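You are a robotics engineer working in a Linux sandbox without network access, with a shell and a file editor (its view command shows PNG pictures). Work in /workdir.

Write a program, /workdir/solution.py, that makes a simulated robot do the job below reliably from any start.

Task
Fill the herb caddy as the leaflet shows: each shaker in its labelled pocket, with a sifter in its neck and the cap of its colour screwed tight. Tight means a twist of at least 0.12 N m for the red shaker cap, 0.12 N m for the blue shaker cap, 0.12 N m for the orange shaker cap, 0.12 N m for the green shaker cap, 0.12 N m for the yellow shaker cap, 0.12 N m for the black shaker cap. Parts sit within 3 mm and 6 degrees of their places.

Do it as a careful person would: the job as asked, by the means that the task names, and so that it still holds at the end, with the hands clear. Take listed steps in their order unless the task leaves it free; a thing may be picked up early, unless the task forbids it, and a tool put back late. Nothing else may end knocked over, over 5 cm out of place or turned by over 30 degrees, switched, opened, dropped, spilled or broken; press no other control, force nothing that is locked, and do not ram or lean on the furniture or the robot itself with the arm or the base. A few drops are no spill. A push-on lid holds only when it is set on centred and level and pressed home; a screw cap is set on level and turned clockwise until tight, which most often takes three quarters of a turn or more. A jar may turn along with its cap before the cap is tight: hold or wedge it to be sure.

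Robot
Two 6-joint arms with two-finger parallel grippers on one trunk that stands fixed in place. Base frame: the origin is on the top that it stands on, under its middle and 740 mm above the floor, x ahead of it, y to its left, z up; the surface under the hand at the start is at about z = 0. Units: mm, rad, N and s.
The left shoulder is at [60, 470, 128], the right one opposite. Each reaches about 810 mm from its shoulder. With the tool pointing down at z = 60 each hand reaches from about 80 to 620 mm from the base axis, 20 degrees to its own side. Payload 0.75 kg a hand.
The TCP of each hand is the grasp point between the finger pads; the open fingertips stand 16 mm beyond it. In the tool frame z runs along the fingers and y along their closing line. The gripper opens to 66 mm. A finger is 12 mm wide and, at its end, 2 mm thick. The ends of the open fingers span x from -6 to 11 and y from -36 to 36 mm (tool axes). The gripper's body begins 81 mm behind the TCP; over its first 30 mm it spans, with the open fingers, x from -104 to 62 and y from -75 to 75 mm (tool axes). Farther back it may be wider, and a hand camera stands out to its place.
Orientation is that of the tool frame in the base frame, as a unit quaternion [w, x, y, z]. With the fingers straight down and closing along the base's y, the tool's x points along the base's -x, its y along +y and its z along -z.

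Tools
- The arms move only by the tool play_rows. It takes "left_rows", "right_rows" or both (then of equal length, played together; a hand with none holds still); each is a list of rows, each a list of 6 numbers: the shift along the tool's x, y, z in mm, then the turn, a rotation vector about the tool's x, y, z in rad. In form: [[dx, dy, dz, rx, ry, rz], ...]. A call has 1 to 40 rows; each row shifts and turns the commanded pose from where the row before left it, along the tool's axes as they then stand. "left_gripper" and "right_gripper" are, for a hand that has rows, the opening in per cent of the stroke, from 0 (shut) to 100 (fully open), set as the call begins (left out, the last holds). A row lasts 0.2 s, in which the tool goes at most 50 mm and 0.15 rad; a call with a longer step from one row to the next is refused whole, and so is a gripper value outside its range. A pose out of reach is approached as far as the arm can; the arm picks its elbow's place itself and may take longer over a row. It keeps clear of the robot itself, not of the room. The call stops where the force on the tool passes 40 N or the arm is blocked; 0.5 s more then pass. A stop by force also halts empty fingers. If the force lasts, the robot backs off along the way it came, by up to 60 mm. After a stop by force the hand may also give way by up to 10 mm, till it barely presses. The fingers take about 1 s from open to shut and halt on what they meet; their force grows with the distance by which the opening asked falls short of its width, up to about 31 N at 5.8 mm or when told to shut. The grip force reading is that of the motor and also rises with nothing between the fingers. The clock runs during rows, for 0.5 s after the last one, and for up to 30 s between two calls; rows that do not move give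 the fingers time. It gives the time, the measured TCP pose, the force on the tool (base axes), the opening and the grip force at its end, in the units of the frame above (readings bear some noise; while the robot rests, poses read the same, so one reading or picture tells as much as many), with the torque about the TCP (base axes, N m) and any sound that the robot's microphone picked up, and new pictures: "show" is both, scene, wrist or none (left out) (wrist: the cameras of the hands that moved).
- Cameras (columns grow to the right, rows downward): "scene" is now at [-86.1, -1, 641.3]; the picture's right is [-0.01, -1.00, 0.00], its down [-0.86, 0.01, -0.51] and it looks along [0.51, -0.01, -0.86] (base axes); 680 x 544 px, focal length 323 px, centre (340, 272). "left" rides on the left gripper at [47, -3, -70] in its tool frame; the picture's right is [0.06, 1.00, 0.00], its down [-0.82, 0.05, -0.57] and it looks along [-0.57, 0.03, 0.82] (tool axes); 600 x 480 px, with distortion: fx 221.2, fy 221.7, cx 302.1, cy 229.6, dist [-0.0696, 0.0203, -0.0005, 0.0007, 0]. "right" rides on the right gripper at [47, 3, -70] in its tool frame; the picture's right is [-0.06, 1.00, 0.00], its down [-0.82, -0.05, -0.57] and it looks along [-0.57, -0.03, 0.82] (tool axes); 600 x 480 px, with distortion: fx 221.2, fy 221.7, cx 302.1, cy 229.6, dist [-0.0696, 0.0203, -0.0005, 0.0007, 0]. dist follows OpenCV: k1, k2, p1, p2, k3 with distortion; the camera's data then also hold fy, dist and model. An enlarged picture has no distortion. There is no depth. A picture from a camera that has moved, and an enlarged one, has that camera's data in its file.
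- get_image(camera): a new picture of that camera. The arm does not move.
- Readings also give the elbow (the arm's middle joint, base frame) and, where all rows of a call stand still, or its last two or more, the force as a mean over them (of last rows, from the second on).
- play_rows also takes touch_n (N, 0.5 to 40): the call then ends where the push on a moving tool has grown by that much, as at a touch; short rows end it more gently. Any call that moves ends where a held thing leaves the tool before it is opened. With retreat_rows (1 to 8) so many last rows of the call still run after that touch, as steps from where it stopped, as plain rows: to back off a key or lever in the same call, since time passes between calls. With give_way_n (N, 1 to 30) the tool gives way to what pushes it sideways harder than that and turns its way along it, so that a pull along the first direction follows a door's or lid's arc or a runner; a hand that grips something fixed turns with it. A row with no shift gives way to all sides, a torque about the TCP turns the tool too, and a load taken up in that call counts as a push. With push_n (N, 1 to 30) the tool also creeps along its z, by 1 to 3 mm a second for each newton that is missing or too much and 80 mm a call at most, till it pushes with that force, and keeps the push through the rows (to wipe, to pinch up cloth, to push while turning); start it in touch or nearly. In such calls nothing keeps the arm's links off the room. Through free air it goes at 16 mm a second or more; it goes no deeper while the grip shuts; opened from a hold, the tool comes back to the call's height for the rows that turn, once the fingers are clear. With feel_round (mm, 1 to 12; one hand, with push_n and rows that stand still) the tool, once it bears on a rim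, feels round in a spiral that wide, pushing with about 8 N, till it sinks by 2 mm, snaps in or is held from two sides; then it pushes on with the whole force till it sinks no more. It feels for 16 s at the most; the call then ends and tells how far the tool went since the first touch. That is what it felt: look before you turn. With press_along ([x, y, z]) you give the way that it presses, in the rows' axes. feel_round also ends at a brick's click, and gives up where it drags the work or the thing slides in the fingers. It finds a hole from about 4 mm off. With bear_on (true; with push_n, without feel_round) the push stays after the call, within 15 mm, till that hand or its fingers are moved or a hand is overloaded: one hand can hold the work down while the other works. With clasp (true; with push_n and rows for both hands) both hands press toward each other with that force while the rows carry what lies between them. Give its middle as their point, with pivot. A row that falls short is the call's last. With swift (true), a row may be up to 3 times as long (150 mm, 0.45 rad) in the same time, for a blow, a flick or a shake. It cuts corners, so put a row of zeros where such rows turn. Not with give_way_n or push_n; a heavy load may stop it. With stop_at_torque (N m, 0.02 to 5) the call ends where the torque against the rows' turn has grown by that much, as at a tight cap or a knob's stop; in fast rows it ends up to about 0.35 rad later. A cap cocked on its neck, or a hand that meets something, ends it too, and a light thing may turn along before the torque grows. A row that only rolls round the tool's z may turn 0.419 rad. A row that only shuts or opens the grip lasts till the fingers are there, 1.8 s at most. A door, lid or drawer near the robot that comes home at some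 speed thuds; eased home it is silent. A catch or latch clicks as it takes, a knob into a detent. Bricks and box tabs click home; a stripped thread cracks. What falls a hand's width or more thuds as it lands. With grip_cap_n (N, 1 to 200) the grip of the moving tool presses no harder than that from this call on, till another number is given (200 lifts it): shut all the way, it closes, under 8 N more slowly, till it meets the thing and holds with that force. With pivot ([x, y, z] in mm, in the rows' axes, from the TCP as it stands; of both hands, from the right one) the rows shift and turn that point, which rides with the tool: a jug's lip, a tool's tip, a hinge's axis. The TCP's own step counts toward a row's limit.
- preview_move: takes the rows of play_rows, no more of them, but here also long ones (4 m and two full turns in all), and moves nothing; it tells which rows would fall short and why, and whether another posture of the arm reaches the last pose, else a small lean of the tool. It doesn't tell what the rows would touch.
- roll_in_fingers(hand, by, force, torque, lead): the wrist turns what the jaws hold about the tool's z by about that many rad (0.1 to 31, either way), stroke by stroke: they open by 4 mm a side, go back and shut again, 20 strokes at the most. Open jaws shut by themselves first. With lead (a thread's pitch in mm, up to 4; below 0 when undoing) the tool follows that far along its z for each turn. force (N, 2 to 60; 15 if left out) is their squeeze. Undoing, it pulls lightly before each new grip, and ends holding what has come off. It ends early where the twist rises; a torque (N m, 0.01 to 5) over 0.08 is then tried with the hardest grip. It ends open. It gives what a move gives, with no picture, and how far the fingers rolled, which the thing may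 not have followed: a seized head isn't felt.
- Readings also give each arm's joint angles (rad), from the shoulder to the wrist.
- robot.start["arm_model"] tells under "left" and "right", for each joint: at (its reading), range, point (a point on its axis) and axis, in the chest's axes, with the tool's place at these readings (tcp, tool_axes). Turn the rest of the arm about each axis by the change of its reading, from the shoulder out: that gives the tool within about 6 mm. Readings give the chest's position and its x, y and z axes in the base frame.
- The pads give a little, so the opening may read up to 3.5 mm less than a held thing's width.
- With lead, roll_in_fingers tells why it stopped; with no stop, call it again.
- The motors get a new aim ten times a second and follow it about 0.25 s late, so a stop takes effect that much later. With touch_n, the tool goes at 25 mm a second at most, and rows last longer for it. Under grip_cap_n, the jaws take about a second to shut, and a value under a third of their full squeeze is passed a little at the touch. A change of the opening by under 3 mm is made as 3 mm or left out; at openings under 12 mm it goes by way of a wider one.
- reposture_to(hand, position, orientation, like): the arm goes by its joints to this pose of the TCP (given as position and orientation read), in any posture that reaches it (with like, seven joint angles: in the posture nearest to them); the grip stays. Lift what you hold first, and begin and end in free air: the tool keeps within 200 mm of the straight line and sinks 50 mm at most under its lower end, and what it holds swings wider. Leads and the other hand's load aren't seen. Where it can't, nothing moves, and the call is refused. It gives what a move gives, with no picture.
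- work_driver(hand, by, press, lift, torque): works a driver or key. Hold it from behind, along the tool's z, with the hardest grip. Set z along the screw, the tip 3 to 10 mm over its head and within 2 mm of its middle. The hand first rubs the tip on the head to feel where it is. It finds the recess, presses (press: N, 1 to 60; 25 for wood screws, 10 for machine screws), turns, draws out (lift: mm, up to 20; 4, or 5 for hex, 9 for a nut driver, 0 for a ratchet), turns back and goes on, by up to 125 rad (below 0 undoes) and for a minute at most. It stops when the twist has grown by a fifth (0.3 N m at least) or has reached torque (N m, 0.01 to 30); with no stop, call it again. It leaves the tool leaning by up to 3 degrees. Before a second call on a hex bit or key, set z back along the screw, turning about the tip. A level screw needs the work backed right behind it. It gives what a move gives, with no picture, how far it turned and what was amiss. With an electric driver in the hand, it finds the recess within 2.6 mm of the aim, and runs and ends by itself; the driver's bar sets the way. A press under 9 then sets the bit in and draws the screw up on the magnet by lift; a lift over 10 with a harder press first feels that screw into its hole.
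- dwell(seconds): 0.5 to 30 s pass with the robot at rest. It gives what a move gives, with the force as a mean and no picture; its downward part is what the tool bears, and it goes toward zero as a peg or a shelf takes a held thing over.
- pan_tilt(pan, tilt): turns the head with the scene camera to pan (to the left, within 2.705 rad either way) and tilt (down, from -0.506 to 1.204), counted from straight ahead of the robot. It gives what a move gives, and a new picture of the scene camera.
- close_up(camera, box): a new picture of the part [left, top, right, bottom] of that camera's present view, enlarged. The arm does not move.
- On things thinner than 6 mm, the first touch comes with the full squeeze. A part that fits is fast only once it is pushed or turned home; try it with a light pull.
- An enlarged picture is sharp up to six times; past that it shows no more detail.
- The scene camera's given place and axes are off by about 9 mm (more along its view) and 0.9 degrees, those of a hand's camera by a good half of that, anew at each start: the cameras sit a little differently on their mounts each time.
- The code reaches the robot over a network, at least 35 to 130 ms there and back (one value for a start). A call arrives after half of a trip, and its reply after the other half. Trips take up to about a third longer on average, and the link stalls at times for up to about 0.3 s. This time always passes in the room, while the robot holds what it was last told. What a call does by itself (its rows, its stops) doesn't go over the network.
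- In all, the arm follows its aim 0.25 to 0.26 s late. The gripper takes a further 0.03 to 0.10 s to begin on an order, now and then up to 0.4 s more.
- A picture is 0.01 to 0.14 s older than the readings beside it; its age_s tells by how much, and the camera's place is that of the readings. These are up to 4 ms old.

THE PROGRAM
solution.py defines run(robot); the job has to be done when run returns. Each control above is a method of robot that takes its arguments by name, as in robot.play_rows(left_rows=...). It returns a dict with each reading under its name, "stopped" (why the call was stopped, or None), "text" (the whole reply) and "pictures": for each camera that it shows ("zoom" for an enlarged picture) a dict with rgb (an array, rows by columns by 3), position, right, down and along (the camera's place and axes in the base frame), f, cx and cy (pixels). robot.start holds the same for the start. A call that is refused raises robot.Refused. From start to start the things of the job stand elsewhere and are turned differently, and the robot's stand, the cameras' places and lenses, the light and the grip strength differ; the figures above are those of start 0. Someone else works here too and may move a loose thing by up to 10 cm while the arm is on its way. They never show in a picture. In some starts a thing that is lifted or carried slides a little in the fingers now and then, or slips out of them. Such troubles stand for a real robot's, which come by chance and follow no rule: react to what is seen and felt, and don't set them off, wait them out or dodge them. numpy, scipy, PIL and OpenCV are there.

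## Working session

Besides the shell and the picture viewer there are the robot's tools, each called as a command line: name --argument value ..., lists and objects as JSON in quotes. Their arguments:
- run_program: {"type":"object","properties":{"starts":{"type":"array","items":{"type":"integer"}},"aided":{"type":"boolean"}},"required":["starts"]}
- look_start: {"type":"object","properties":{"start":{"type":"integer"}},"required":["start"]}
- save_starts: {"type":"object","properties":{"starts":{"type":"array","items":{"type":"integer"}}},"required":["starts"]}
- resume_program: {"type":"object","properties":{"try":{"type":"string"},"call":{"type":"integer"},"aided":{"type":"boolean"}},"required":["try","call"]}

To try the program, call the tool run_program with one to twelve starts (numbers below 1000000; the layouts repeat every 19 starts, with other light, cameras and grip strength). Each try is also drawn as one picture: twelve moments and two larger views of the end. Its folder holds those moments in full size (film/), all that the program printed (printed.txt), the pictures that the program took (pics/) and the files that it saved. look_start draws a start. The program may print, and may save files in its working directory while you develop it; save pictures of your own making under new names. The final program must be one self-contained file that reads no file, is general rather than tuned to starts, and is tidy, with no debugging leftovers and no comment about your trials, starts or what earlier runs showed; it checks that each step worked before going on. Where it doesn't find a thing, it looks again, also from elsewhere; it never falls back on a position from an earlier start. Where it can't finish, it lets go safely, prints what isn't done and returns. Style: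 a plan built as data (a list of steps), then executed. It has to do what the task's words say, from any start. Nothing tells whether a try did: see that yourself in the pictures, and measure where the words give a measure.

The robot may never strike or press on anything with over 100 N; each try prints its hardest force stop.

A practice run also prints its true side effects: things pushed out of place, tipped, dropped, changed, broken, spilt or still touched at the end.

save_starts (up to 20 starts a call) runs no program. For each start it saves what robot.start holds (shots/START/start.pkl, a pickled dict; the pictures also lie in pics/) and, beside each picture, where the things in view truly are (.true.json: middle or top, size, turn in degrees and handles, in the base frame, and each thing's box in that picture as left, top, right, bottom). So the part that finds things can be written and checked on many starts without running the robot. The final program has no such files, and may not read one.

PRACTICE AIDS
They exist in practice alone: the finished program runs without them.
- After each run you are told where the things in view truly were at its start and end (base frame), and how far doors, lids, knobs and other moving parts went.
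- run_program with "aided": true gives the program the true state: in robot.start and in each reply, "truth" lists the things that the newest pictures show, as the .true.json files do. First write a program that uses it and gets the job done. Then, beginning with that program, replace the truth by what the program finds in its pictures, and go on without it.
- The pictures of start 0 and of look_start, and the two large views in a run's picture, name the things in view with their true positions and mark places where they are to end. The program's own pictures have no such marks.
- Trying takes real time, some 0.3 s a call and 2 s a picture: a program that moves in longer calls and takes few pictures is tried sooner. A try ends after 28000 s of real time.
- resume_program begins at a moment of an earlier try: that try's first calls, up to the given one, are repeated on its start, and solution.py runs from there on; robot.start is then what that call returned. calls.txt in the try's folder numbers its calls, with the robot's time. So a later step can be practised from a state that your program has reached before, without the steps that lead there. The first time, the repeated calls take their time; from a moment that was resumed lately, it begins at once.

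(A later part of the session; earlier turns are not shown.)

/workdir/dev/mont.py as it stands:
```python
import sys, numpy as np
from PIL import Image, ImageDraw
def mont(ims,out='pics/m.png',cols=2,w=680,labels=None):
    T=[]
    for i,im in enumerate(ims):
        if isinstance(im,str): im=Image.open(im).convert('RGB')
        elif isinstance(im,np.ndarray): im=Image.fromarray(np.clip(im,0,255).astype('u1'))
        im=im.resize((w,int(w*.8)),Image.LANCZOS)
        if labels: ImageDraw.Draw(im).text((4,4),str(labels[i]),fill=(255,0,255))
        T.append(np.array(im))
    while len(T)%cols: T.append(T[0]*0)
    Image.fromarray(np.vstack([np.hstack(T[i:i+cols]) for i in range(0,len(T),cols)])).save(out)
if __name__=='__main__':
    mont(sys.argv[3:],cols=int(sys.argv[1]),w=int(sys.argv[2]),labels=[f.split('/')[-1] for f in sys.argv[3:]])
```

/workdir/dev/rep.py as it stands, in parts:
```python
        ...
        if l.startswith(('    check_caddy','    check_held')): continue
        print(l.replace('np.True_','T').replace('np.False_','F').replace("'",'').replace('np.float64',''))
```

run_program --starts '[6,0,9,4]' --aided true

```text
start 6: the program ran to its end; ended at 892 s after 620 calls; force stops 0; side effects: none; picture: runs/024_start6/film.png
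truly, at the start (base frame, mm): bamboo herb caddy middle [352.0, -29.0, 17.0], turned 178.0 degrees; garlic shaker middle [431.0, 326.0, 41.0], turned -92.0 degrees; white sifter middle [285.0, 317.0, 11.0], turned -87.0 degrees; oregano shaker middle [435.0, 254.0, 41.0], turned -83.0 degrees; white sifter middle [289.0, 245.0, 11.0], turned -87.0 degrees; salt shaker middle [439.0, 182.0, 41.0], turned -79.0 degrees; white sifter middle [294.0, 173.0, 11.0], turned -87.0 degrees; chilli shaker middle [449.0, -226.0, 41.0], turned -93.0 degrees; white sifter middle [303.0, -232.0, 11.0], turned -88.0 degrees; pepper shaker middle [452.0, -298.0, 41.0], turned -84.0 degrees; white sifter middle [306.0, -303.0, 11.0], turned -88.0 degrees; seasoning shaker middle [454.0, -370.0, 41.0], turned -80.0 degrees; white sifter middle [288.0, -362.0, 11.0], turned 40.0 degrees; red shaker cap middle [358.0, 321.0, 15.0], turned -87.0 degrees; blue shaker cap middle [362.0, 249.0, 15.0], turned -87.0 degrees; orange shaker cap middle [367.0, 178.0, 15.0], turned -87.0 degrees
truly, at the end (base frame, mm): bamboo herb caddy middle [320.0, -70.0, 17.0], turned 175.0 degrees; garlic shaker middle [399.0, -44.0, 49.0], turned 177.0 degrees; white sifter middle [398.0, -44.0, 87.0], turned -166.0 degrees; oregano shaker middle [393.0, -126.0, 49.0], turned 176.0 degrees; white sifter middle [322.0, -39.0, 87.0], turned -154.0 degrees; salt shaker middle [248.0, -32.0, 49.0], turned 175.0 degrees; white sifter middle [248.0, -33.0, 87.0], turned 142.0 degrees; chilli shaker middle [317.0, -120.0, 49.0], turned 176.0 degrees; pepper shaker middle [323.0, -38.0, 49.0], turned 175.0 degrees; white sifter middle [318.0, -120.0, 87.0], turned 162.0 degrees; seasoning shaker middle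 [242.0, -111.0, 52.0], turned -5.0 degrees; white sifter middle [393.0, -125.0, 87.0], turned -33.0 degrees; red shaker cap middle [358.0, 321.0, 15.0], turned -87.0 degrees; blue shaker cap middle [362.0, 249.0, 15.0], turned -87.0 degrees; orange shaker cap middle [244.0, -107.0, 88.0], turned -176.0 degrees; green shaker cap middle [376.0, -229.0, 15.0], turned -88.0 degrees

start 0: the program ran to its end; ended at 365 s after 254 calls; force stops 0; side effects: none; picture: runs/024_start0/film.png
truly, at the start (base frame, mm): bamboo herb caddy middle [306.0, 25.0, 17.0], turned 19.0 degrees; garlic shaker middle [407.0, 371.0, 41.0], turned -95.0 degrees; white sifter middle [261.0, 371.0, 11.0], turned -90.0 degrees; oregano shaker middle [407.0, 299.0, 41.0], turned -86.0 degrees; white sifter middle [261.0, 299.0, 11.0], turned -90.0 degrees; salt shaker middle [407.0, 227.0, 41.0], turned -82.0 degrees; white sifter middle [261.0, 227.0, 11.0], turned -90.0 degrees; chilli shaker middle [394.0, -178.0, 41.0], turned -95.0 degrees; white sifter middle [248.0, -178.0, 11.0], turned -90.0 degrees; pepper shaker middle [394.0, -250.0, 41.0], turned -86.0 degrees; white sifter middle [172.0, -294.0, 7.0], turned 154.0 degrees; seasoning shaker middle [394.0, -322.0, 41.0], turned -82.0 degrees; white sifter middle [248.0, -322.0, 11.0], turned -90.0 degrees; red shaker cap middle [334.0, 371.0, 15.0], turned -90.0 degrees; blue shaker cap middle [334.0, 299.0, 15.0], turned -90.0 degrees; orange shaker cap middle [334.0, 227.0, 15.0], turned -90.0 degrees
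truly, at the end (base frame, mm): bamboo herb caddy middle [306.0, 25.0, 17.0], turned 20.0 degrees; garlic shaker middle [407.0, 371.0, 41.0], turned -95.0 degrees; white sifter middle [261.0, 371.0, 11.0], turned -90.0 degrees; oregano shaker middle [407.0, 299.0, 41.0], turned -86.0 degrees; white sifter middle [261.0, 299.0, 11.0], turned -90.0 degrees; salt shaker middle [407.0, 227.0, 41.0], turned -82.0 degrees; white sifter middle [261.0, 227.0, 11.0], turned -90.0 degrees; chilli shaker middle [174.0, -81.0, 34.0], turned -82.0 degrees; white sifter middle [248.0, -178.0, 11.0], turned -90.0 degrees; pepper shaker middle [394.0, -250.0, 41.0], turned -86.0 degrees; white sifter middle [172.0, -294.0, 7.0], turned 154.0 degrees; seasoning shaker middle [362.0, 97.0, 49.0], turned 20.0 degrees; white sifter middle [248.0, -322.0, 11.0], turned -90.0 degrees; red shaker cap middle [334.0, 371.0, 15.0], turned -90.0 degrees; blue shaker cap middle [334.0, 299.0, 15.0], turned -90.0 degrees; orange shaker cap middle [334.0, 227.0, 15.0], turned -90.0 degrees

start 9: the program ran to its end; ended at 1083 s after 720 calls; force stops 1, the hardest at 49 N; side effects: hs seasoning cap is still touched; picture: runs/024_start9/film.png
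truly, at the start (base frame, mm): bamboo herb caddy middle [323.0, -7.0, 17.0], turned 180.0 degrees; garlic shaker middle [405.0, 384.0, 41.0], turned -95.0 degrees; white sifter middle [259.0, 385.0, 11.0], turned -90.0 degrees; oregano shaker middle [405.0, 312.0, 41.0], turned -86.0 degrees; white sifter middle [259.0, 313.0, 11.0], turned -90.0 degrees; salt shaker middle [405.0, 240.0, 41.0], turned -82.0 degrees; white sifter middle [259.0, 241.0, 11.0], turned -90.0 degrees; chilli shaker middle [394.0, -178.0, 41.0], turned -95.0 degrees; white sifter middle [248.0, -178.0, 11.0], turned -90.0 degrees; pepper shaker middle [394.0, -250.0, 41.0], turned -86.0 degrees; white sifter middle [255.0, -313.0, 11.0], turned -167.0 degrees; seasoning shaker middle [394.0, -322.0, 41.0], turned -82.0 degrees; white sifter middle [97.0, -298.0, 7.0], turned 28.0 degrees; red shaker cap middle [332.0, 385.0, 15.0], turned -90.0 degrees; blue shaker cap middle [332.0, 313.0, 15.0], turned -90.0 degrees; orange shaker cap middle [332.0, 241.0, 15.0], turned -90.0 degrees
truly, at the end (base frame, mm): bamboo herb caddy middle [324.0, -3.0, 17.0], turned 179.0 degrees; garlic shaker middle [400.0, 28.0, 49.0], turned -1.0 degrees; white sifter middle [399.0, 28.0, 87.0], turned 1.0 degrees; oregano shaker middle [399.0, -54.0, 49.0], turned 177.0 degrees; white sifter middle [324.0, 28.0, 87.0], turned 30.0 degrees; salt shaker middle [247.0, 31.0, 49.0], turned 89.0 degrees; white sifter middle [247.0, 30.0, 87.0], turned 136.0 degrees; chilli shaker middle [323.0, -52.0, 49.0], turned 179.0 degrees; white sifter middle [248.0, -52.0, 87.0], turned -1.0 degrees; pepper shaker middle [324.0, 29.0, 49.0], turned -1.0 degrees; white sifter middle [322.0, -52.0, 87.0], turned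 90.0 degrees; seasoning shaker middle [247.0, -51.0, 49.0], turned -1.0 degrees; white sifter middle [399.0, -54.0, 87.0], turned -84.0 degrees; red shaker cap middle [332.0, 385.0, 15.0], turned -90.0 degrees; blue shaker cap middle [332.0, 313.0, 15.0], turned -90.0 degrees; orange shaker cap middle [675.0, 111.0, 504.0], turned -110.0 degrees

start 4: the program ran to its end; ended at 282 s after 197 calls; force stops 0; side effects: none; picture: runs/024_start4/film.png
truly, at the start (base frame, mm): bamboo herb caddy middle [327.0, 12.0, 17.0], turned -93.0 degrees; garlic shaker middle [380.0, 395.0, 41.0], turned -89.0 degrees; white sifter middle [234.0, 379.0, 11.0], turned -84.0 degrees; oregano shaker middle [388.0, 323.0, 41.0], turned -80.0 degrees; white sifter middle [242.0, 307.0, 11.0], turned -84.0 degrees; salt shaker middle [396.0, 252.0, 41.0], turned -76.0 degrees; white sifter middle [250.0, 235.0, 11.0], turned -84.0 degrees; chilli shaker middle [402.0, -183.0, 41.0], turned -95.0 degrees; white sifter middle [256.0, -183.0, 11.0], turned -90.0 degrees; pepper shaker middle [401.0, -255.0, 41.0], turned -86.0 degrees; white sifter middle [243.0, -354.0, 11.0], turned 24.0 degrees; seasoning shaker middle [401.0, -327.0, 41.0], turned -82.0 degrees; white sifter middle [89.0, -263.0, 7.0], turned 50.0 degrees; red shaker cap middle [307.0, 387.0, 15.0], turned -84.0 degrees; blue shaker cap middle [315.0, 315.0, 15.0], turned -84.0 degrees; orange shaker cap middle [323.0, 244.0, 15.0], turned -84.0 degrees
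truly, at the end (base frame, mm): bamboo herb caddy middle [327.0, 12.0, 17.0], turned -93.0 degrees; garlic shaker middle [380.0, 395.0, 41.0], turned -89.0 degrees; white sifter middle [234.0, 379.0, 11.0], turned -84.0 degrees; oregano shaker middle [388.0, 323.0, 41.0], turned -80.0 degrees; white sifter middle [242.0, 307.0, 11.0], turned -84.0 degrees; salt shaker middle [396.0, 252.0, 41.0], turned -76.0 degrees; white sifter middle [250.0, 235.0, 11.0], turned -84.0 degrees; chilli shaker middle [400.0, -178.0, 41.0], turned -93.0 degrees; white sifter middle [256.0, -183.0, 11.0], turned -90.0 degrees; pepper shaker middle [393.0, -271.0, 41.0], turned -94.0 degrees; white sifter middle [243.0, -354.0, 11.0], turned 24.0 degrees; seasoning shaker middle [498.0, -212.0, 21.0], turned 120.0 degrees; white sifter middle [89.0, -263.0, 7.0], turned 50.0 degrees; red shaker cap middle [307.0, 387.0, 15.0], turned -84.0 degrees; blue shaker cap middle [315.0, 315.0, 15.0], turned -84.0 degrees; orange shaker cap middle [323.0, 244.0, 15.0], turned -84.0 degrees
```

```bash
cd /workdir; for d in runs/024_*; do echo == $d; grep -v -e "see " -e check_ -e "pick" -e confirm $d/out.txt | cut -c1-170 | sed 's/np.True_/T/;s/np.False_/F/' | tail -70; grep -m1 keys $d/moves.txt; done
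```

```text
== runs/024_start0
STEP 0 find the caddy and its parts call 0 t 0 real 0
  caddy [324.4  28.3   0. ] y19.7 t0.0 loose 18
STEP 1 calibrate the right arm call 10 t 10.5 real 20
STEP 2 calibrate the left arm call 26 t 45.1 real 48
STEP 3 stand the orange shaker in its pocket call 43 t 80.3 real 76
    set_down [149.3 -79.7   0. ] y-0.4 t0.0 #52-60
    lower (T, '[ 1.  -1.1 -0.4 -0.3 -0.2]', 'r477') #73-78
STEP 4 stand the red shaker in its pocket call 83 t 142.8 real 135
    set_down [149.5 -80.3   0. ] y0.2 t0.0 #91-99
    !! 109 stopped in row 5 (left hand): the held thing left the tool; the commanded pose is now the measured one []
stand the red shaker in its pocket: the left arm was stopped: stopped in row 5 (left hand): the held thing left the tool; the commanded pose is now the measured one
    search  #124-145
stand the red shaker in its pocket: no shaker is to be found
    search  #160-181
stand the red shaker in its pocket: no shaker is to be found
    search  #196-217
stand the red shaker in its pocket: no shaker is to be found
    search  #232-253
stand the red shaker in its pocket: no shaker is to be found
FAILED stand the red shaker in its pocket
keys []
== runs/024_start4
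STEP 0 find the caddy and its parts call 0 t 0 real 0
  caddy [338.5  19.3   0. ] y-92.6 t0.0 loose 18
STEP 1 calibrate the right arm call 10 t 10.4 real 20
STEP 2 calibrate the left arm call 26 t 44.8 real 46
STEP 3 stand the orange shaker in its pocket call 43 t 80.0 real 74
    !! 52 stopped in row 20 (right hand): the held thing left the tool; the commanded pose is now the measured one []
stand the orange shaker in its pocket: the right arm was stopped: stopped in row 20 (right hand): the held thing left the tool; the commanded pose is now the measured one
    search  #67-88
stand the orange shaker in its pocket: no shaker is to be found
    search  #103-124
stand the orange shaker in its pocket: no shaker is to be found
    search  #139-160
stand the orange shaker in its pocket: no shaker is to be found
    search  #175-196
stand the orange shaker in its pocket: no shaker is to be found
FAILED stand the orange shaker in its pocket
keys []
== runs/024_start6
STEP 0 find the caddy and its parts call 0 t 0 real 0
  caddy [355.6 -22.6   0. ] y178.2 t0.0 loose 18
STEP 1 calibrate the right arm call 10 t 9.3 real 18
STEP 2 calibrate the left arm call 26 t 43.6 real 43
STEP 3 stand the orange shaker in its pocket call 43 t 79.3 real 70
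    best_slide (array([-21., -36.,   0.]), np.float64(594.6125694760266), np.float64(553.2541191657934)) #43-43
    lower (T, '[-1.2  2.6 -0.2 -0.   0.1]', 'r405') #67-71
STEP 4 stand the red shaker in its pocket call 76 t 130.0 real 117
    lower (T, '[-0.7  0.1 -0.3 -0.1 -0.1]', 'r443') #88-92
STEP 5 stand the green shaker in its pocket call 97 t 156.4 real 144
    set_down [154.3  75.3   0. ] y0.2 t0.0 #106-114
    lower (T, '[ 0.2  0.6  0.6 -0.1 -0.1]', 'r491') #127-131
STEP 6 stand the blue shaker in its pocket call 136 t 214.0 real 195
    lower (T, '[-0.4  0.1  0.1  0.1  0.2]', 'r538') #150-160
STEP 7 stand the black shaker in its pocket call 165 t 258.2 real 241
    lower (T, '[-0.6  0.1  0.1 -0.   0.2]', 'r513') #179-186
STEP 8 stand the yellow shaker in its pocket call 191 t 297.5 real 281
    set_down [155.1  75.5   0. ] y-0.1 t0.0 #199-207
    lower (T, '[ 0.4  1.2  0.1  0.2 -0.3]', 'r554') #223-226
STEP 9 put a sifter in the orange shaker call 231 t 356.8 real 336
    lower (False, '[-0.3 -0.5  5.7 -0.   1.3]', 'r405') #242-246
    FEEL 258 ['the right tool went since the first touch: [-2.8, 2.7, -6.8]']
    !! 258 stopped in row 3 (right hand): it sank and bears again, or is held from two sides; the commanded pose is now the measured one []
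    lower (T, '[ 1.1  1.1 -0.2 -0.1 -1.6]', 'r405') #250-261
STEP 10 put a sifter in the red shaker call 266 t 404.8 real 396
    lower (T, '[2.  1.2 1.  0.3 0.5]', 'r443') #282-287
STEP 11 put a sifter in the green shaker call 292 t 436.2 real 428
    lower (T, '[ 0.8  0.8  1.1  0.2 -0.1]', 'r491') #305-311
STEP 12 put a sifter in the blue shaker call 316 t 463.6 real 459
    lower (T, '[ 0.5 -1.3 -0.2 -0.8 -0.7]', 'r538') #331-337
STEP 13 put a sifter in the black shaker call 342 t 494.6 real 491
    set_down [156.1  73.1   0. ] y15.2 t0.0 #350-358
    lower (T, '[ 0.4 -0.8  1.2  0.7 -0.5]', 'r512') #371-379
STEP 14 put a sifter in the yellow shaker call 384 t 549.7 real 543
    set_down [155.1  75.5   0. ] y15.8 t0.0 #395-403
    lower (T, '[-0.6 -1.5 -0.6  0.9 -0.4]', 'r555') #420-425
STEP 15 screw the orange cap tight call 430 t 610.6 real 600
    set_down [154.5  73.8   0. ] y9.9 t0.0 #438-446
    lower (T, '[-0.2 -0.6  1.4  0.2  2.1]', 'r406') #459-465
    twist ('loose', '5.64') #465-470
    twist ('loose', '11.15') #479-503
    twist ('loose', '12.51') #511-528
    twist ('loose', '14.59') #536-560
    seek_caddy [324.8 -64.3  -0.1] y175.8 t0.0 #561-563
screw the orange cap tight: the caddy was not where it had been
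screw the orange cap tight: the cap does not sit in its place
screw the orange cap tight: the cap does not sit in its place
screw the orange cap tight: the cap does not sit in its place
screw the orange cap tight: the cap does not sit in its place
FAILED screw the orange cap tight
keys []
== runs/024_start9
STEP 0 find the caddy and its parts call 0 t 0 real 0
  caddy [329.5  -6.2   0. ] y179.4 t0.0 loose 18
STEP 1 calibrate the right arm call 10 t 10.5 real 19
STEP 2 calibrate the left arm call 26 t 44.6 real 45
STEP 3 stand the orange shaker in its pocket call 43 t 80.1 real 73
    best_slide (array([-9.,  9.,  0.]), np.float64(561.225328241225), np.float64(548.5929783937647)) #43-43
    lower (False, '[ 0.1  1.3 19.9 -0.   0. ]', 'r455') #67-70
    lower (F, '[ 3.3 -1.3 15.7  0.9  0.2]', 'r455') #75-79
    lower (T, '[ 1.9 -0.6 -1.9  0.1 -0.3]', 'r455') #84-90
STEP 4 stand the red shaker in its pocket call 95 t 147.0 real 142
    best_slide (array([-9.,  9.,  0.]), np.float64(560.3508505728686), np.float64(547.7144442024862)) #95-95
    lower (T, '[-0.4  0.7 -0.5  0.2 -0.4]', 'r492') #118-123
STEP 5 stand the green shaker in its pocket call 128 t 192.8 real 187
    best_slide (array([-9.,  6.,  0.]), np.float64(558.9878098142108), np.float64(548.7088297428776)) #128-128
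    set_down [140.6  89.1   0. ] y-0.5 t0.0 #147-155
    lower (False, '[ 2.9  1.6 20.1  0.1 -0.9]', 'r536') #170-174
    lower (T, '[ 0.7  0.5 -1.4  0.1 -0.3]', 'r535') #179-186
STEP 6 stand the blue shaker in its pocket call 191 t 272.4 real 269
    best_slide (array([-9.,  6.,  0.]), np.float64(558.8281995383812), np.float64(548.5500313821553)) #191-191
    lower (T, '[-0.3  0.4  0.7 -0.1  0.2]', 'r478') #217-222
STEP 7 stand the black shaker in its pocket call 227 t 319.4 real 317
    best_slide (array([-9.,  6.,  0.]), np.float64(559.23739470351), np.float64(548.9653888136544)) #227-227
    set_down [140.4  90.5   0. ] y0.2 t0.0 #247-255
    lower (F, '[ 0.9 -0.2 17.4 -0.4 -1.1]', 'r514') #268-275
    lower (T, '[ 1.   0.1 -0.3 -0.   0. ]', 'r514') #280-285
STEP 8 stand the yellow shaker in its pocket call 290 t 409.7 real 406
    best_slide (array([-9.,  6.,  0.]), np.float64(558.3311817543934), np.float64(548.054346220848)) #290-290
    lower (T, '[ 0.2 -1.1 -0.4 -0.3 -0.1]', 'r557') #316-320
STEP 9 put a sifter in the orange shaker call 325 t 460.9 real 458
    best_slide (array([-3.,  9.,  0.]), np.float64(557.5530782929087), np.float64(548.6434251398944)) #325-325
    lower (T, '[-1.4  0.8 -1.4  0.  -0.4]', 'r458') #349-355
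STEP 10 put a sifter in the red shaker call 360 t 503.8 real 503
    best_slide (array([-9.,  6.,  0.]), np.float64(558.8812419194777), np.float64(548.6024157299336)) #360-360
    lower (T, '[-0.8  0.8 -0.   0.5 -0.3]', 'r493') #382-387
STEP 11 put a sifter in the green shaker call 392 t 544.1 real 548
    best_slide (array([-9.,  6.,  0.]), np.float64(559.0927633115874), np.float64(548.8143747184871)) #392-392
    lower (T, '[-1.1 -0.3 -0.2  0.5  0. ]', 'r536') #418-425
STEP 12 put a sifter in the blue shaker call 430 t 588.3 real 602
    best_slide (array([-9.,  6.,  0.]), np.float64(558.7440050734759), np.float64(548.465935011733)) #430-430
    lower (T, '[-1.1 -1.  -0.4 -1.8  0.4]', 'r477') #453-457
STEP 13 put a sifter in the black shaker call 462 t 626.0 real 648
    best_slide (array([-6.,  9.,  0.]), np.float64(559.3823128166558), np.float64(548.6003211651515)) #462-462
    lower (T, '[ 0.5 -0.9  0.9 -1.8  0.5]', 'r514') #489-495
STEP 14 put a sifter in the yellow shaker call 500 t 677.5 real 709
    best_slide (array([-9.,  6.,  0.]), np.float64(558.2748442016052), np.float64(547.9982901965976)) #500-500
    lower (T, '[-0.6 -1.1  1.3 -1.3  1. ]', 'r557') #524-531
STEP 15 screw the orange cap tight call 536 t 728.0 real 771
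    best_slide (array([-3.,  9.,  0.]), np.float64(557.6661968949401), np.float64(548.7581370665249)) #536-536
    lower (False, '[ 171.7 -107.9   40.9  -46.1  -29.8]', 'r553') #562-572
    !! 576 stopped in row 4 (left hand): the force on the tool passed its limit at 49 N (the readings are from after the stop); the commanded pose is now the measured one
screw the orange cap tight: the left arm was stopped: stopped in row 4 (left hand): the force on the tool passed its limit at 49 N (the readings are from after the stop);
    best_slide (array([-6.,  9.,  0.]), np.float64(559.8247873350812), np.float64(549.0437657804022)) #587-587
    lower (False, '[ 39.  -10.7  47.  -13.3  -9.5]', 'r553') #604-614
    !! 640 stopped in row 24 (left hand): the arm was blocked; the commanded pose is now the measured one []
    FEEL 644 []
    lower (False, '[  33.2 -103.1   79.2  -28.6   -7.4]', 'r551') #621-645
    !! 655 stopped in row 7 (left hand): the arm was blocked; the commanded pose is now the measured one []
    FEEL 697 []
    lower (False, '[ 432.4  154.3  421.7  -25.1 -133.2]', 'r550') #651-698
screw the orange cap tight: that place is out of reach
screw the orange cap tight: that place is out of reach
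screw the orange cap tight: that place is out of reach
screw the orange cap tight: that place is out of reach
FAILED screw the orange cap tight
clear the hands: that place is out of reach
clear the hands: that place is out of reach
clear the hands: that place is out of reach
clear the hands: that place is out of reach
clear the hands: that place is out of reach
keys []
```

```bash
cd /workdir; awk '$1>=105 && $1<=110' runs/024_start0/moves.txt | cut -c1-170; echo; awk '$1>=49 && $1<=53' runs/024_start4/moves.txt | cut -c1-170; echo; awk '$1>=459 && $1<=530' runs/024_start6/moves.txt | cut -c1-150 | sed 's/play right//'; sed -n '/STEP 15/,$p' runs/024_start6/out.txt | grep -e see -e confirm -e held | head -24 | cut -c1-120
```

```text
105 180.9 play left 6 {} [130.5, -79.7, 59.8] q7 -0.072 F [0.3, -1.6, 3.5] Mz -0.01 op 60.3 0.0  
106 181.8 play left 2 {} [130.2, -79.2, 62.1] q7 -0.075 F [-1.3, 9.5, -2.6] Mz 0.03 op 60.3 0.1  
107 183.5 play left 1 {'left_gripper': 0.0} [130.0, -80.8, 62.4] q7 -0.075 F [1.0, -3.8, 0.4] Mz 0.04 op 41.4 30.9  
108 184.7 play left 3 {} [130.0, -79.0, 71.0] q7 -0.072 F [0.7, -1.5, -5.0] Mz 0.03 op 41.4 31.1  
109 186.5 play left 23 {} [129.6, -78.4, 176.1] q7 -0.07 F [-1.8, 13.2, -4.3] Mz 0.03 op 0.0 21.9 stopped in row 5 (left hand): the held thing left the tool; the commande
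110 187.5 play right 2 {} [279.6, -397.6, 222.7] q7 0.054 F [-2.5, -2.4, -1.2] Mz -0.01 op 54.4 0.0  

49 94.2 play right 6 {} [400.6, -326.8, 61.6] q7 -1.337 F [0.8, 0.4, 3.5] Mz -0.01 op 60.0 0.1  
50 96.0 play right 1 {'right_gripper': 0.0} [400.9, -326.9, 61.1] q7 -1.333 F [2.5, 0.4, 5.9] Mz 0.01 op 41.2 33.2  
51 97.2 play right 3 {} [399.5, -328.0, 74.9] q7 -1.333 F [0.9, -0.2, -5.9] Mz 0.0 op 41.2 32.6  
52 102.1 play right 30 {} [403.3, -162.0, 171.3] q7 0.133 F [-3.0, -4.3, -1.9] Mz 0.0 op 0.0 25.8 stopped in row 20 (right hand): the held thing left the tool; the comman
53 102.9 repo right 0 {} [403.3, -162.0, 171.4] q7 0.133 F [1.3, 1.6, -0.3] Mz 0.02 op 0.0 26.2  

459 660.0  3 {} [255.7, -108.4, 137.9] q7 -2.798 F [2.2, 7.5, -0.5] Mz -0.01 op 42.0 32.7  
460 661.3  4 {} [255.7, -106.9, 118.2] q7 -2.789 F [0.4, 0.9, 3.2] Mz -0.02 op 42.0 32.8  
461 662.3  2 {} [255.5, -107.6, 118.2] q7 -2.784 F [-1.3, -2.7, -1.9] Mz 0.02 op 42.0 32.9  
462 663.3  2 {} [256.2, -106.7, 118.2] q7 -2.784 F [0.2, -1.5, -0.4] Mz -0.03 op 42.0 33.0  
463 664.3  2 {} [255.3, -105.5, 108.0] q7 -2.78 F [-1.0, -1.8, 1.9] Mz 0.0 op 42.0 32.4  
464 665.7  4 {} [254.3, -105.3, 102.0] q7 -2.789 F [2.3, 6.0, 4.2] Mz 0.0 op 41.8 32.0  
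466 677.4  39 {'stop_at_torque': 0.1} [252.7, -106.8, 100.4] q7 1.004 F [-2.8, -2.1, 0.8] Mz 0.0 op 41.8 32.0  
467 682.8  20 {'stop_at_torque': 0.1} [251.5, -106.6, 99.6] q7 2.85 F [-4.7, -6.0, -2.9] Mz 0.01 op 41.6 31.9  
468 683.7  2 {} [251.4, -106.6, 99.7] q7 2.854 F [-1.3, -3.0, -2.9] Mz 0.0 op 41.6 32.2  
469 684.7  1 {'right_gripper': 82.72727272727273} [251.5, -106.6, 99.8] q7 2.854 F [-1.9, -3.3, -1.4] Mz 0.01 op 54.8 0.0  
470 685.9  3 {} [252.0, -106.1, 132.3] q7 2.852 F [0.3, -0.4, -4.5] Mz 0.0 op 54.8 0.0  
473 690.4  18 {} [252.0, -105.4, 136.9] q7 -2.784 F [0.5, 0.9, -1.4] Mz -0.01 op 54.8 0.0  
474 691.4  2 {'right_gripper': 84.84848484848484} [253.1, -106.4, 125.0] q7 -2.793 F [0.1, 0.8, 3.3] Mz 0.0 op 54.8 0.0  
476 692.9  4 {} [253.6, -105.7, 99.9] q7 -2.794 F [0.0, 1.4, 3.5] Mz 0.02 op 54.8 0.1  
477 693.9  2 {} [255.0, -109.8, 99.8] q7 -2.798 F [-2.6, -4.4, -2.0] Mz 0.03 op 54.8 0.0  
478 694.9  2 {} [253.6, -107.6, 100.3] q7 -2.798 F [-1.2, 0.4, -1.1] Mz -0.05 op 54.8 0.1  
479 696.5  1 {'right_gripper': 0.0} [253.0, -107.0, 100.6] q7 -2.798 F [-0.4, -0.1, -1.0] Mz 0.0 op 42.8 32.8  
480 707.8  39 {'stop_at_torque': 0.1} [252.7, -106.1, 100.0] q7 0.77 F [1.1, 2.0, -0.3] Mz -0.01 op 42.8 33.2 stopped in row 37 (right hand)
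481 708.8  2 {} [252.7, -106.1, 100.0] q7 0.787 F [0.0, 0.5, -0.1] Mz 0.03 op 42.8 32.6  
482 709.7  2 {} [252.7, -106.1, 99.9] q7 0.798 F [0.0, -0.3, 0.1] Mz 0.14 op 42.8 33.0  
483 710.7  2 {} [252.7, -106.1, 99.9] q7 0.822 F [0.0, -0.8, -0.3] Mz 0.15 op 42.8 33.1  
484 711.7  2 {} [252.6, -106.1, 99.9] q7 0.845 F [0.1, -0.5, 0.6] Mz 0.18 op 42.8 32.7  
485 712.7  2 {} [252.6, -106.1, 99.9] q7 0.871 F [0.0, -0.1, -0.5] Mz 0.18 op 42.8 33.2  
486 713.6  2 {} [252.6, -106.1, 99.9] q7 0.897 F [0.8, 0.1, -0.6] Mz 0.19 op 42.8 33.1  
487 715.0  21 {'stop_at_torque': 0.1} [252.7, -106.1, 99.8] q7 1.093 F [1.2, 2.2, 0.8] Mz -0.02 op 42.8 32.6 stopped in row 4 (right hand): 
488 716.0  2 {} [252.7, -106.1, 99.8] q7 1.114 F [-0.3, -1.9, 0.1] Mz 0.03 op 42.8 32.8  
489 716.9  2 {} [252.7, -106.1, 99.8] q7 1.126 F [0.5, 0.3, 0.4] Mz 0.1 op 42.8 33.2  
490 717.9  2 {} [252.6, -106.0, 99.8] q7 1.131 F [0.8, 1.5, 0.7] Mz 0.23 op 42.8 33.2  
491 718.9  2 {} [252.5, -105.9, 99.8] q7 1.14 F [0.2, -1.1, -0.1] Mz 0.39 op 42.8 33.1  
492 719.9  2 {} [252.5, -106.1, 99.8] q7 1.15 F [-1.3, -4.1, 0.3] Mz 0.52 op 42.8 33.3  
493 720.8  2 {} [252.4, -106.2, 99.9] q7 1.173 F [1.9, 1.7, 1.1] Mz 0.53 op 42.8 32.9  
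494 724.9  18 {'stop_at_torque': 0.1} [247.9, -98.6, 101.7] q7 2.557 F [0.6, 4.0, 0.5] Mz -0.01 op 0.0 26.1 stopped in row 14 (right hand): 
495 725.8  2 {} [247.7, -98.1, 101.7] q7 2.576 F [1.9, 4.9, -0.2] Mz 0.01 op 0.0 25.9  
496 726.8  2 {} [247.6, -97.9, 101.8] q7 2.597 F [1.3, 3.2, 0.7] Mz 0.0 op 0.0 25.6  
497 727.8  2 {} [247.6, -97.8, 101.8] q7 2.618 F [1.8, 4.2, 0.3] Mz 0.05 op 0.0 25.6  
498 728.8  2 {} [247.6, -97.8, 101.8] q7 2.648 F [1.1, 3.3, 1.8] Mz 0.03 op 0.0 25.3  
499 729.7  2 {} [247.6, -97.7, 101.8] q7 2.669 F [0.9, 3.4, 1.2] Mz 0.05 op 0.0 25.1  
500 730.7  2 {} [247.6, -97.6, 101.7] q7 2.705 F [1.1, 3.8, 1.9] Mz 0.0 op 0.0 25.9  
501 731.5 repo right 0 {} [247.7, -97.5, 101.7] q7 2.704 F [-2.5, -4.2, -2.3] Mz 0.02 op 0.0 26.1  
502 732.5  1 {'right_gripper': 19.696969696969695} [247.2, -96.7, 102.1] q7 2.704 F [-2.1, -3.5, -2.0] Mz 0.02 op 13.0 0.0  
503 733.7  3 {} [247.9, -96.0, 130.5] q7 2.702 F [0.7, 0.2, -4.2] Mz 0.0 op 13.0 0.1  
506 737.9  17 {} [249.3, -95.3, 136.6] q7 -2.789 F [1.9, 4.1, 0.1] Mz -0.01 op 13.0 0.1  
507 739.1  3 {'right_gripper': 84.84848484848484} [257.2, -115.8, 123.1] q7 -2.82 F [1.3, 2.8, 1.7] Mz -0.01 op 55.8 0.0  
509 740.7  4 {} [255.4, -115.9, 99.4] q7 -2.824 F [-0.5, 1.4, 2.1] Mz 0.02 op 55.8 0.1  
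510 741.7  2 {} [256.3, -118.7, 99.5] q7 -2.826 F [-2.6, -2.4, -1.6] Mz -0.03 op 55.8 0.1  
511 743.2  1 {'right_gripper': 0.0} [255.9, -118.1, 100.2] q7 -2.826 F [-1.9, -3.3, 0.7] Mz 0.03 op 42.6 32.2  
512 744.4  39 {'stop_at_torque': 0.1} [255.4, -117.1, 100.4] q7 -2.702 F [1.5, 3.8, 0.8] Mz 0.05 op 42.6 32.1 stopped in row 4 (right hand):
513 745.4  2 {} [255.5, -117.4, 100.4] q7 -2.688 F [-0.8, -2.8, -0.9] Mz 0.06 op 42.6 32.5  
514 746.4  2 {} [255.6, -117.4, 100.4] q7 -2.658 F [0.8, 1.1, -0.2] Mz 0.02 op 42.6 32.0  
515 747.4  2 {} [255.5, -117.3, 100.3] q7 -2.648 F [0.9, 1.4, 1.7] Mz 0.11 op 42.6 31.9  
516 748.5  2 {} [255.3, -117.2, 100.3] q7 -2.635 F [-0.1, 0.1, 1.1] Mz 0.29 op 42.6 32.7  
517 749.5  2 {} [255.1, -117.1, 100.3] q7 -2.627 F [-0.6, -2.0, 0.8] Mz 0.44 op 42.6 32.2  
518 750.4  2 {} [255.0, -117.2, 100.2] q7 -2.616 F [0.5, 0.3, 0.6] Mz 0.61 op 42.6 32.2  
519 753.8  39 {'stop_at_torque': 0.1} [267.6, -123.7, 101.6] q7 -1.611 F [1.5, 1.9, 0.1] Mz -0.02 op 0.0 25.4 stopped in row 10 (right hand)
520 754.7  2 {} [268.1, -124.0, 101.6] q7 -1.593 F [0.3, -1.8, -0.4] Mz -0.01 op 0.0 25.9  
521 755.7  2 {} [268.4, -123.9, 101.6] q7 -1.566 F [0.1, -1.6, -0.2] Mz 0.01 op 0.0 26.0  
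522 756.7  2 {} [268.6, -124.0, 101.7] q7 -1.541 F [-0.3, -2.0, -0.8] Mz 0.01 op 0.0 25.8  
523 757.6  2 {} [268.7, -124.0, 101.7] q7 -1.513 F [0.0, 0.7, 0.4] Mz -0.01 op 0.0 26.0  
524 758.6  2 {} [268.8, -124.0, 101.7] q7 -1.492 F [-0.2, -0.3, -0.6] Mz 0.02 op 0.0 24.9  
525 759.6  2 {} [268.9, -124.1, 101.7] q7 -1.468 F [0.2, -1.7, -1.0] Mz -0.02 op 0.0 25.9  
526 760.4 repo right 0 {} [269.2, -123.8, 101.7] q7 -1.47 F [1.5, 1.2, -0.1] Mz -0.02 op 0.0 26.0  
527 761.4  1 {'right_gripper': 19.696969696969695} [270.9, -125.3, 102.1] q7 -1.47 F [-1.5, -3.8, -3.2] Mz 0.03 op 13.0 0.1  
528 762.5  3 {} [270.0, -126.5, 134.2] q7 -1.47 F [0.4, 0.8, -4.5] Mz 0.01 op 13.0 0.1  
      see cap orange w20 [-2.9  0.6 -0.1  0.   0.1 -0.5] s0.85 n80 #433
      see cap orange w8 [-0.2  0.5  0.8 -0.5 -0.2 10.5] s0.66 n66 #435
      see cap orange w8 [-0.  -0.2 -0.1 -1.4  0.2 -0.2] s0.64 n49 #441
    check_held [ 0.6 -0.  20.6] y-85.1 t1.4 #440-441
      see cap orange w20 [ 0.8 -0.  -0.2  0.2 -0.1  2.9] s0.94 n89 #449
      see cap orange w8 [0.6 0.5 0.5 0.4 0.3 4.4] s1.00 n103 #451
      see shaker orange w2 [-0.1  0.8  0.4 -0.2 -0.2  0.2] s0.94 n73 #457
      see cap orange w8 [-3.2  0.5  0.9  0.9  0.1  1.9] s0.79 n61 #458
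    check_held [-2.5 -1.3 19.8] y113.7 t0.9 #457-458
      see cap orange w8 [-0.4 -0.5 -0.2 -1.7  1.1 -0.2] s0.96 n74 #465
    check_held [-3.1 -1.3 19.9] y113.9 t1.9 #464-465
      see cap orange w10 [-0.9  0.4 -2.2  2.9 -0.3  1.7] s0.96 n99 #472
    confirm [-0.2 -0.9 65.8] y-66.6 t2.9 #470-472
      see cap orange w8 [ 0.2 -0.1 -0.1 -0.2  0.2 -7.1] s0.91 n93 #475
      see cap orange w10 [ -1.1   3.5  -1.    2.2  -0.6 -11.3] s0.89 n39 #505
    confirm [-0.1 -4.1 67. ] y-79.6 t2.3 #503-505
      see cap orange w8 [ 1.5 -1.3 -0.8 -0.1  0.2  8.5] s0.90 n93 #508
      see cap orange w10 [-0.7 -0.1 -4.7  4.6 -4.1  6.1] s0.94 n46 #530
    confirm [-0.5 -0.4 63.3] y-62.4 t6.2 #528-530
      see cap orange w8 [-0.2  0.   0.1 -0.2  0.2 -1.4] s0.90 n93 #533
    seek_caddy [324.8 -64.3  -0.1] y175.8 t0.0 #561-563
      see cap orange w10 [ 2.4  5.9 -0.5 -5.   3.2 -8.6] s0.88 n78 #577
      see cap orange w10 [  2.    5.9  -1.6  -5.5   3.2 -12.4] s0.91 n79 #591
      see cap orange w10 [ 2.7  6.1  0.2 -4.5  3.6  3.6] s0.89 n78 #605
```

```bash
cd /workdir && ls runs/024_start0/film runs/024_start0/pics | head -40 | tr '\n' ' '; grep -n -e scene runs/024_start0/calls.txt | head -12 | cut -c1-100; grep -n -e scene runs/024_start4/calls.txt | head -12 | cut -c1-100
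```

```text
runs/024_start0/film: 00_0s.png 01_27s.png 02_59s.png 03_77s.png 04_109s.png 05_139s.png 06_173s.png 07_203s.png 08_242s.png 09_274s.png 10_322s.png 11_365s.png  runs/024_start0/pics: 000_left.json 000_left.png 000_right.json 000_right.png 000_scene.json 000_scene.png 008_scene.json 008_scene.png 009_zoom.json 009_zoom.png 010_zoom.json 010_zoom.png 011_zoom.json 011_zoom.png 014_right.json 014_right.png 016_right.json 016_right.png 019_right.json 019_right.png 021_right.json 021_right.png 024_right.json 024_right.png 026_right.json 
```

```bash
cd /workdir && for d in 024_start0 024_start4 021_start3; do ls runs/$d/pics/*zoom.png | tr '\n' ' ' | sed 's/runs[^ ]*pics.//g'; echo; done; grep -h "see [sc]" runs/024_start9/out.txt runs/024_start6/out.txt -A1 | grep check_held | cut -c15-50 | awk '{printf "%s | ", $0} END {print ""}' | cut -c1-3000
```

```text
009_zoom.png 010_zoom.png 011_zoom.png 059_zoom.png 068_zoom.png 081_zoom.png 090_zoom.png 101_zoom.png 107_zoom.png 114_zoom.png 126_zoom.png 142_zoom.png 143_zoom.png 144_zoom.png 146_zoom.png 147_zoom.png 148_zoom.png 181_zoom.png 182_zoom.png 183_zoom.png 185_zoom.png 186_zoom.png 187_zoom.png 219_zoom.png 220_zoom.png 221_zoom.png 223_zoom.png 224_zoom.png 225_zoom.png 257_zoom.png 258_zoom.png 259_zoom.png 261_zoom.png 262_zoom.png 263_zoom.png 
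009_zoom.png 010_zoom.png 011_zoom.png 059_zoom.png 075_zoom.png 076_zoom.png 077_zoom.png 079_zoom.png 080_zoom.png 081_zoom.png 115_zoom.png 116_zoom.png 117_zoom.png 119_zoom.png 120_zoom.png 121_zoom.png 154_zoom.png 155_zoom.png 156_zoom.png 158_zoom.png 159_zoom.png 160_zoom.png 193_zoom.png 194_zoom.png 195_zoom.png 197_zoom.png 198_zoom.png 199_zoom.png 
009_zoom.png 010_zoom.png 011_zoom.png 060_zoom.png 069_zoom.png 078_zoom.png 083_zoom.png 092_zoom.png 104_zoom.png 110_zoom.png 117_zoom.png 129_zoom.png 146_zoom.png 147_zoom.png 148_zoom.png 150_zoom.png 151_zoom.png 152_zoom.png 185_zoom.png 186_zoom.png 187_zoom.png 189_zoom.png 190_zoom.png 191_zoom.png 223_zoom.png 224_zoom.png 225_zoom.png 227_zoom.png 228_zoom.png 229_zoom.png 261_zoom.png 262_zoom.png 263_zoom.png 265_zoom.png 266_zoom.png 267_zoom.png 
 [ 3.9  1.3 57.3] y90.1 t0.8 #66-67 |  [ 3.8  1.2 57.4] y90.1 t0.7 #74-75 |  [ 0.4  1.4 58.3] y89.7 t3.2 #83-84 |  [ 1.7  0.1 56.5] y0.0 t0.7 #117-118 |  [ 2.2 -0.2 58.3] y-90.2 t0.2 #149-1 |  [ 3.7  0.8 58.5] y89.8 t0.4 #169-17 |  [ 3.4  0.5 59.4] y90.0 t0.2 #178-17 |  [ 3.1 -0.2 59.4] y-90.1 t0.5 #216-2 |  [ 3.   0.6 58.1] y90.5 t0.2 #249-25 |  [ 3.6  0.1 59. ] y-89.7 t0.5 #267-2 |  [ 3.5 -0.2 59.3] y-90.2 t0.7 #279-2 |  [ 3.5 -0.7 59.3] y-179.6 t0.4 #315- |  [ 3.7  0.8 23.1] y74.6 t0.4 #348-34 |  [ 3.8  0.5 23.2] y75.0 t0.2 #354-35 |  [ 2.   0.3 22. ] y15.3 t0.9 #381-38 |  [ 2.   0.4 21.8] y15.3 t1.2 #386-38 |  [ 3.3  0.8 22.8] y59.5 t0.4 #417-41 |  [ 3.2  0.8 22.9] y59.2 t0.5 #424-42 |  [ 4.5  0.  22.6] y-75.9 t0.4 #452-4 |  [ 3.5  0.2 23.6] y-76.1 t1.2 #456-4 |  [ 4.4  0.  23.8] y-75.1 t1.2 #488-4 |  [ 4.4 -0.4 23.3] y-75.2 t2.4 #494-4 |  [ 3.4  0.2 23. ] y-75.3 t0.3 #523-5 |  [ 4.1 -0.1 21.9] y-75.3 t1.2 #530-5 |  [ 1.4 -0.1 18. ] y-32.8 t2.4 #560-5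 |  [ 1.7 -0.  15.2] y-36.4 t1.0 #602-6 |  [ 1.4  0.2 15.3] y-36.4 t5.6 #619-6 |  [ 1.3  0.1 15.4] y-37.3 t6.5 #649-6 |  [ 0.  -1.3 57. ] y89.4 t0.1 #66-67 |  [ 0.8 -1.1 58.6] y0.5 t0.6 #87-88 |  [ 2.1  0.2 57.5] y-90.3 t0.3 #108-1 |  [ 1.  -1.2 57.1] y90.1 t0.3 #126-12 |  [ 3.7 -0.1 57.8] y-180.0 t0.3 #149- |  [-1.6 -1.  58.8] y89.7 t1.1 #178-17 |  [ 2.2 -0.5 57.2] y-89.7 t0.6 #201-2 |  [ 1.7 -0.8 58.6] y90.2 t0.9 #222-22 |  [ 0.7 -1.2 23.2] y74.8 t0.5 #241-24 |  [ 0.8 -1.5 22.9] y74.2 t1.0 #249-25 |  [ 1.3 -1.5 22.1] y73.8 t2.1 #260-26 |  [ 1.3 -1.1 23.3] y0.6 t0.2 #281-282 |  [ 1.6 -1.5 22.6] y0.8 t0.5 #286-287 |  [ 2.6 -1.3 21.3] y-15.0 t1.3 #304-3 |  [ 2.6 -1.5 21.2] y-15.1 t1.5 #310-3 |  [ 3.3  0.2 23.6] y-89.3 t1.5 #330-3 |  [ 3.3  0.4 23.4] y-89.5 t2.2 #336-3 |  [ 4.1 -0.  22. ] y-90.2 t0.3 #352-3 |  [ 2.  -1.4 23.7] y105.4 t1.1 #370-3 |  [ 2.2 -1.8 23.8] y104.8 t1.6 #378-3 |  [ 3.4 -0.  22.7] y-90.8 t1.0 #397-3 |  [-0.3 -1.8 24.8] y105.3 t0.9 #419-4 |  [-0.5 -1.8 24.9] y105.6 t1.2 #424-4 |  [ 0.6 -0.  20.6] y-85.1 t1.4 #440-4 |  [-2.5 -1.3 19.8] y113.7 t0.9 #457-4 |  [-3.1 -1.3 19.9] y113.9 t1.9 #464-4 | 
```

```bash
cd /workdir && python3 dev/mont.py 3 560 runs/024_start0/pics/14[23]_zoom.png runs/024_start0/pics/144_zoom.png runs/024_start4/pics/07[567]_zoom.png runs/021_start3/pics/14[678]_zoom.png
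```

```text
(no output)
```

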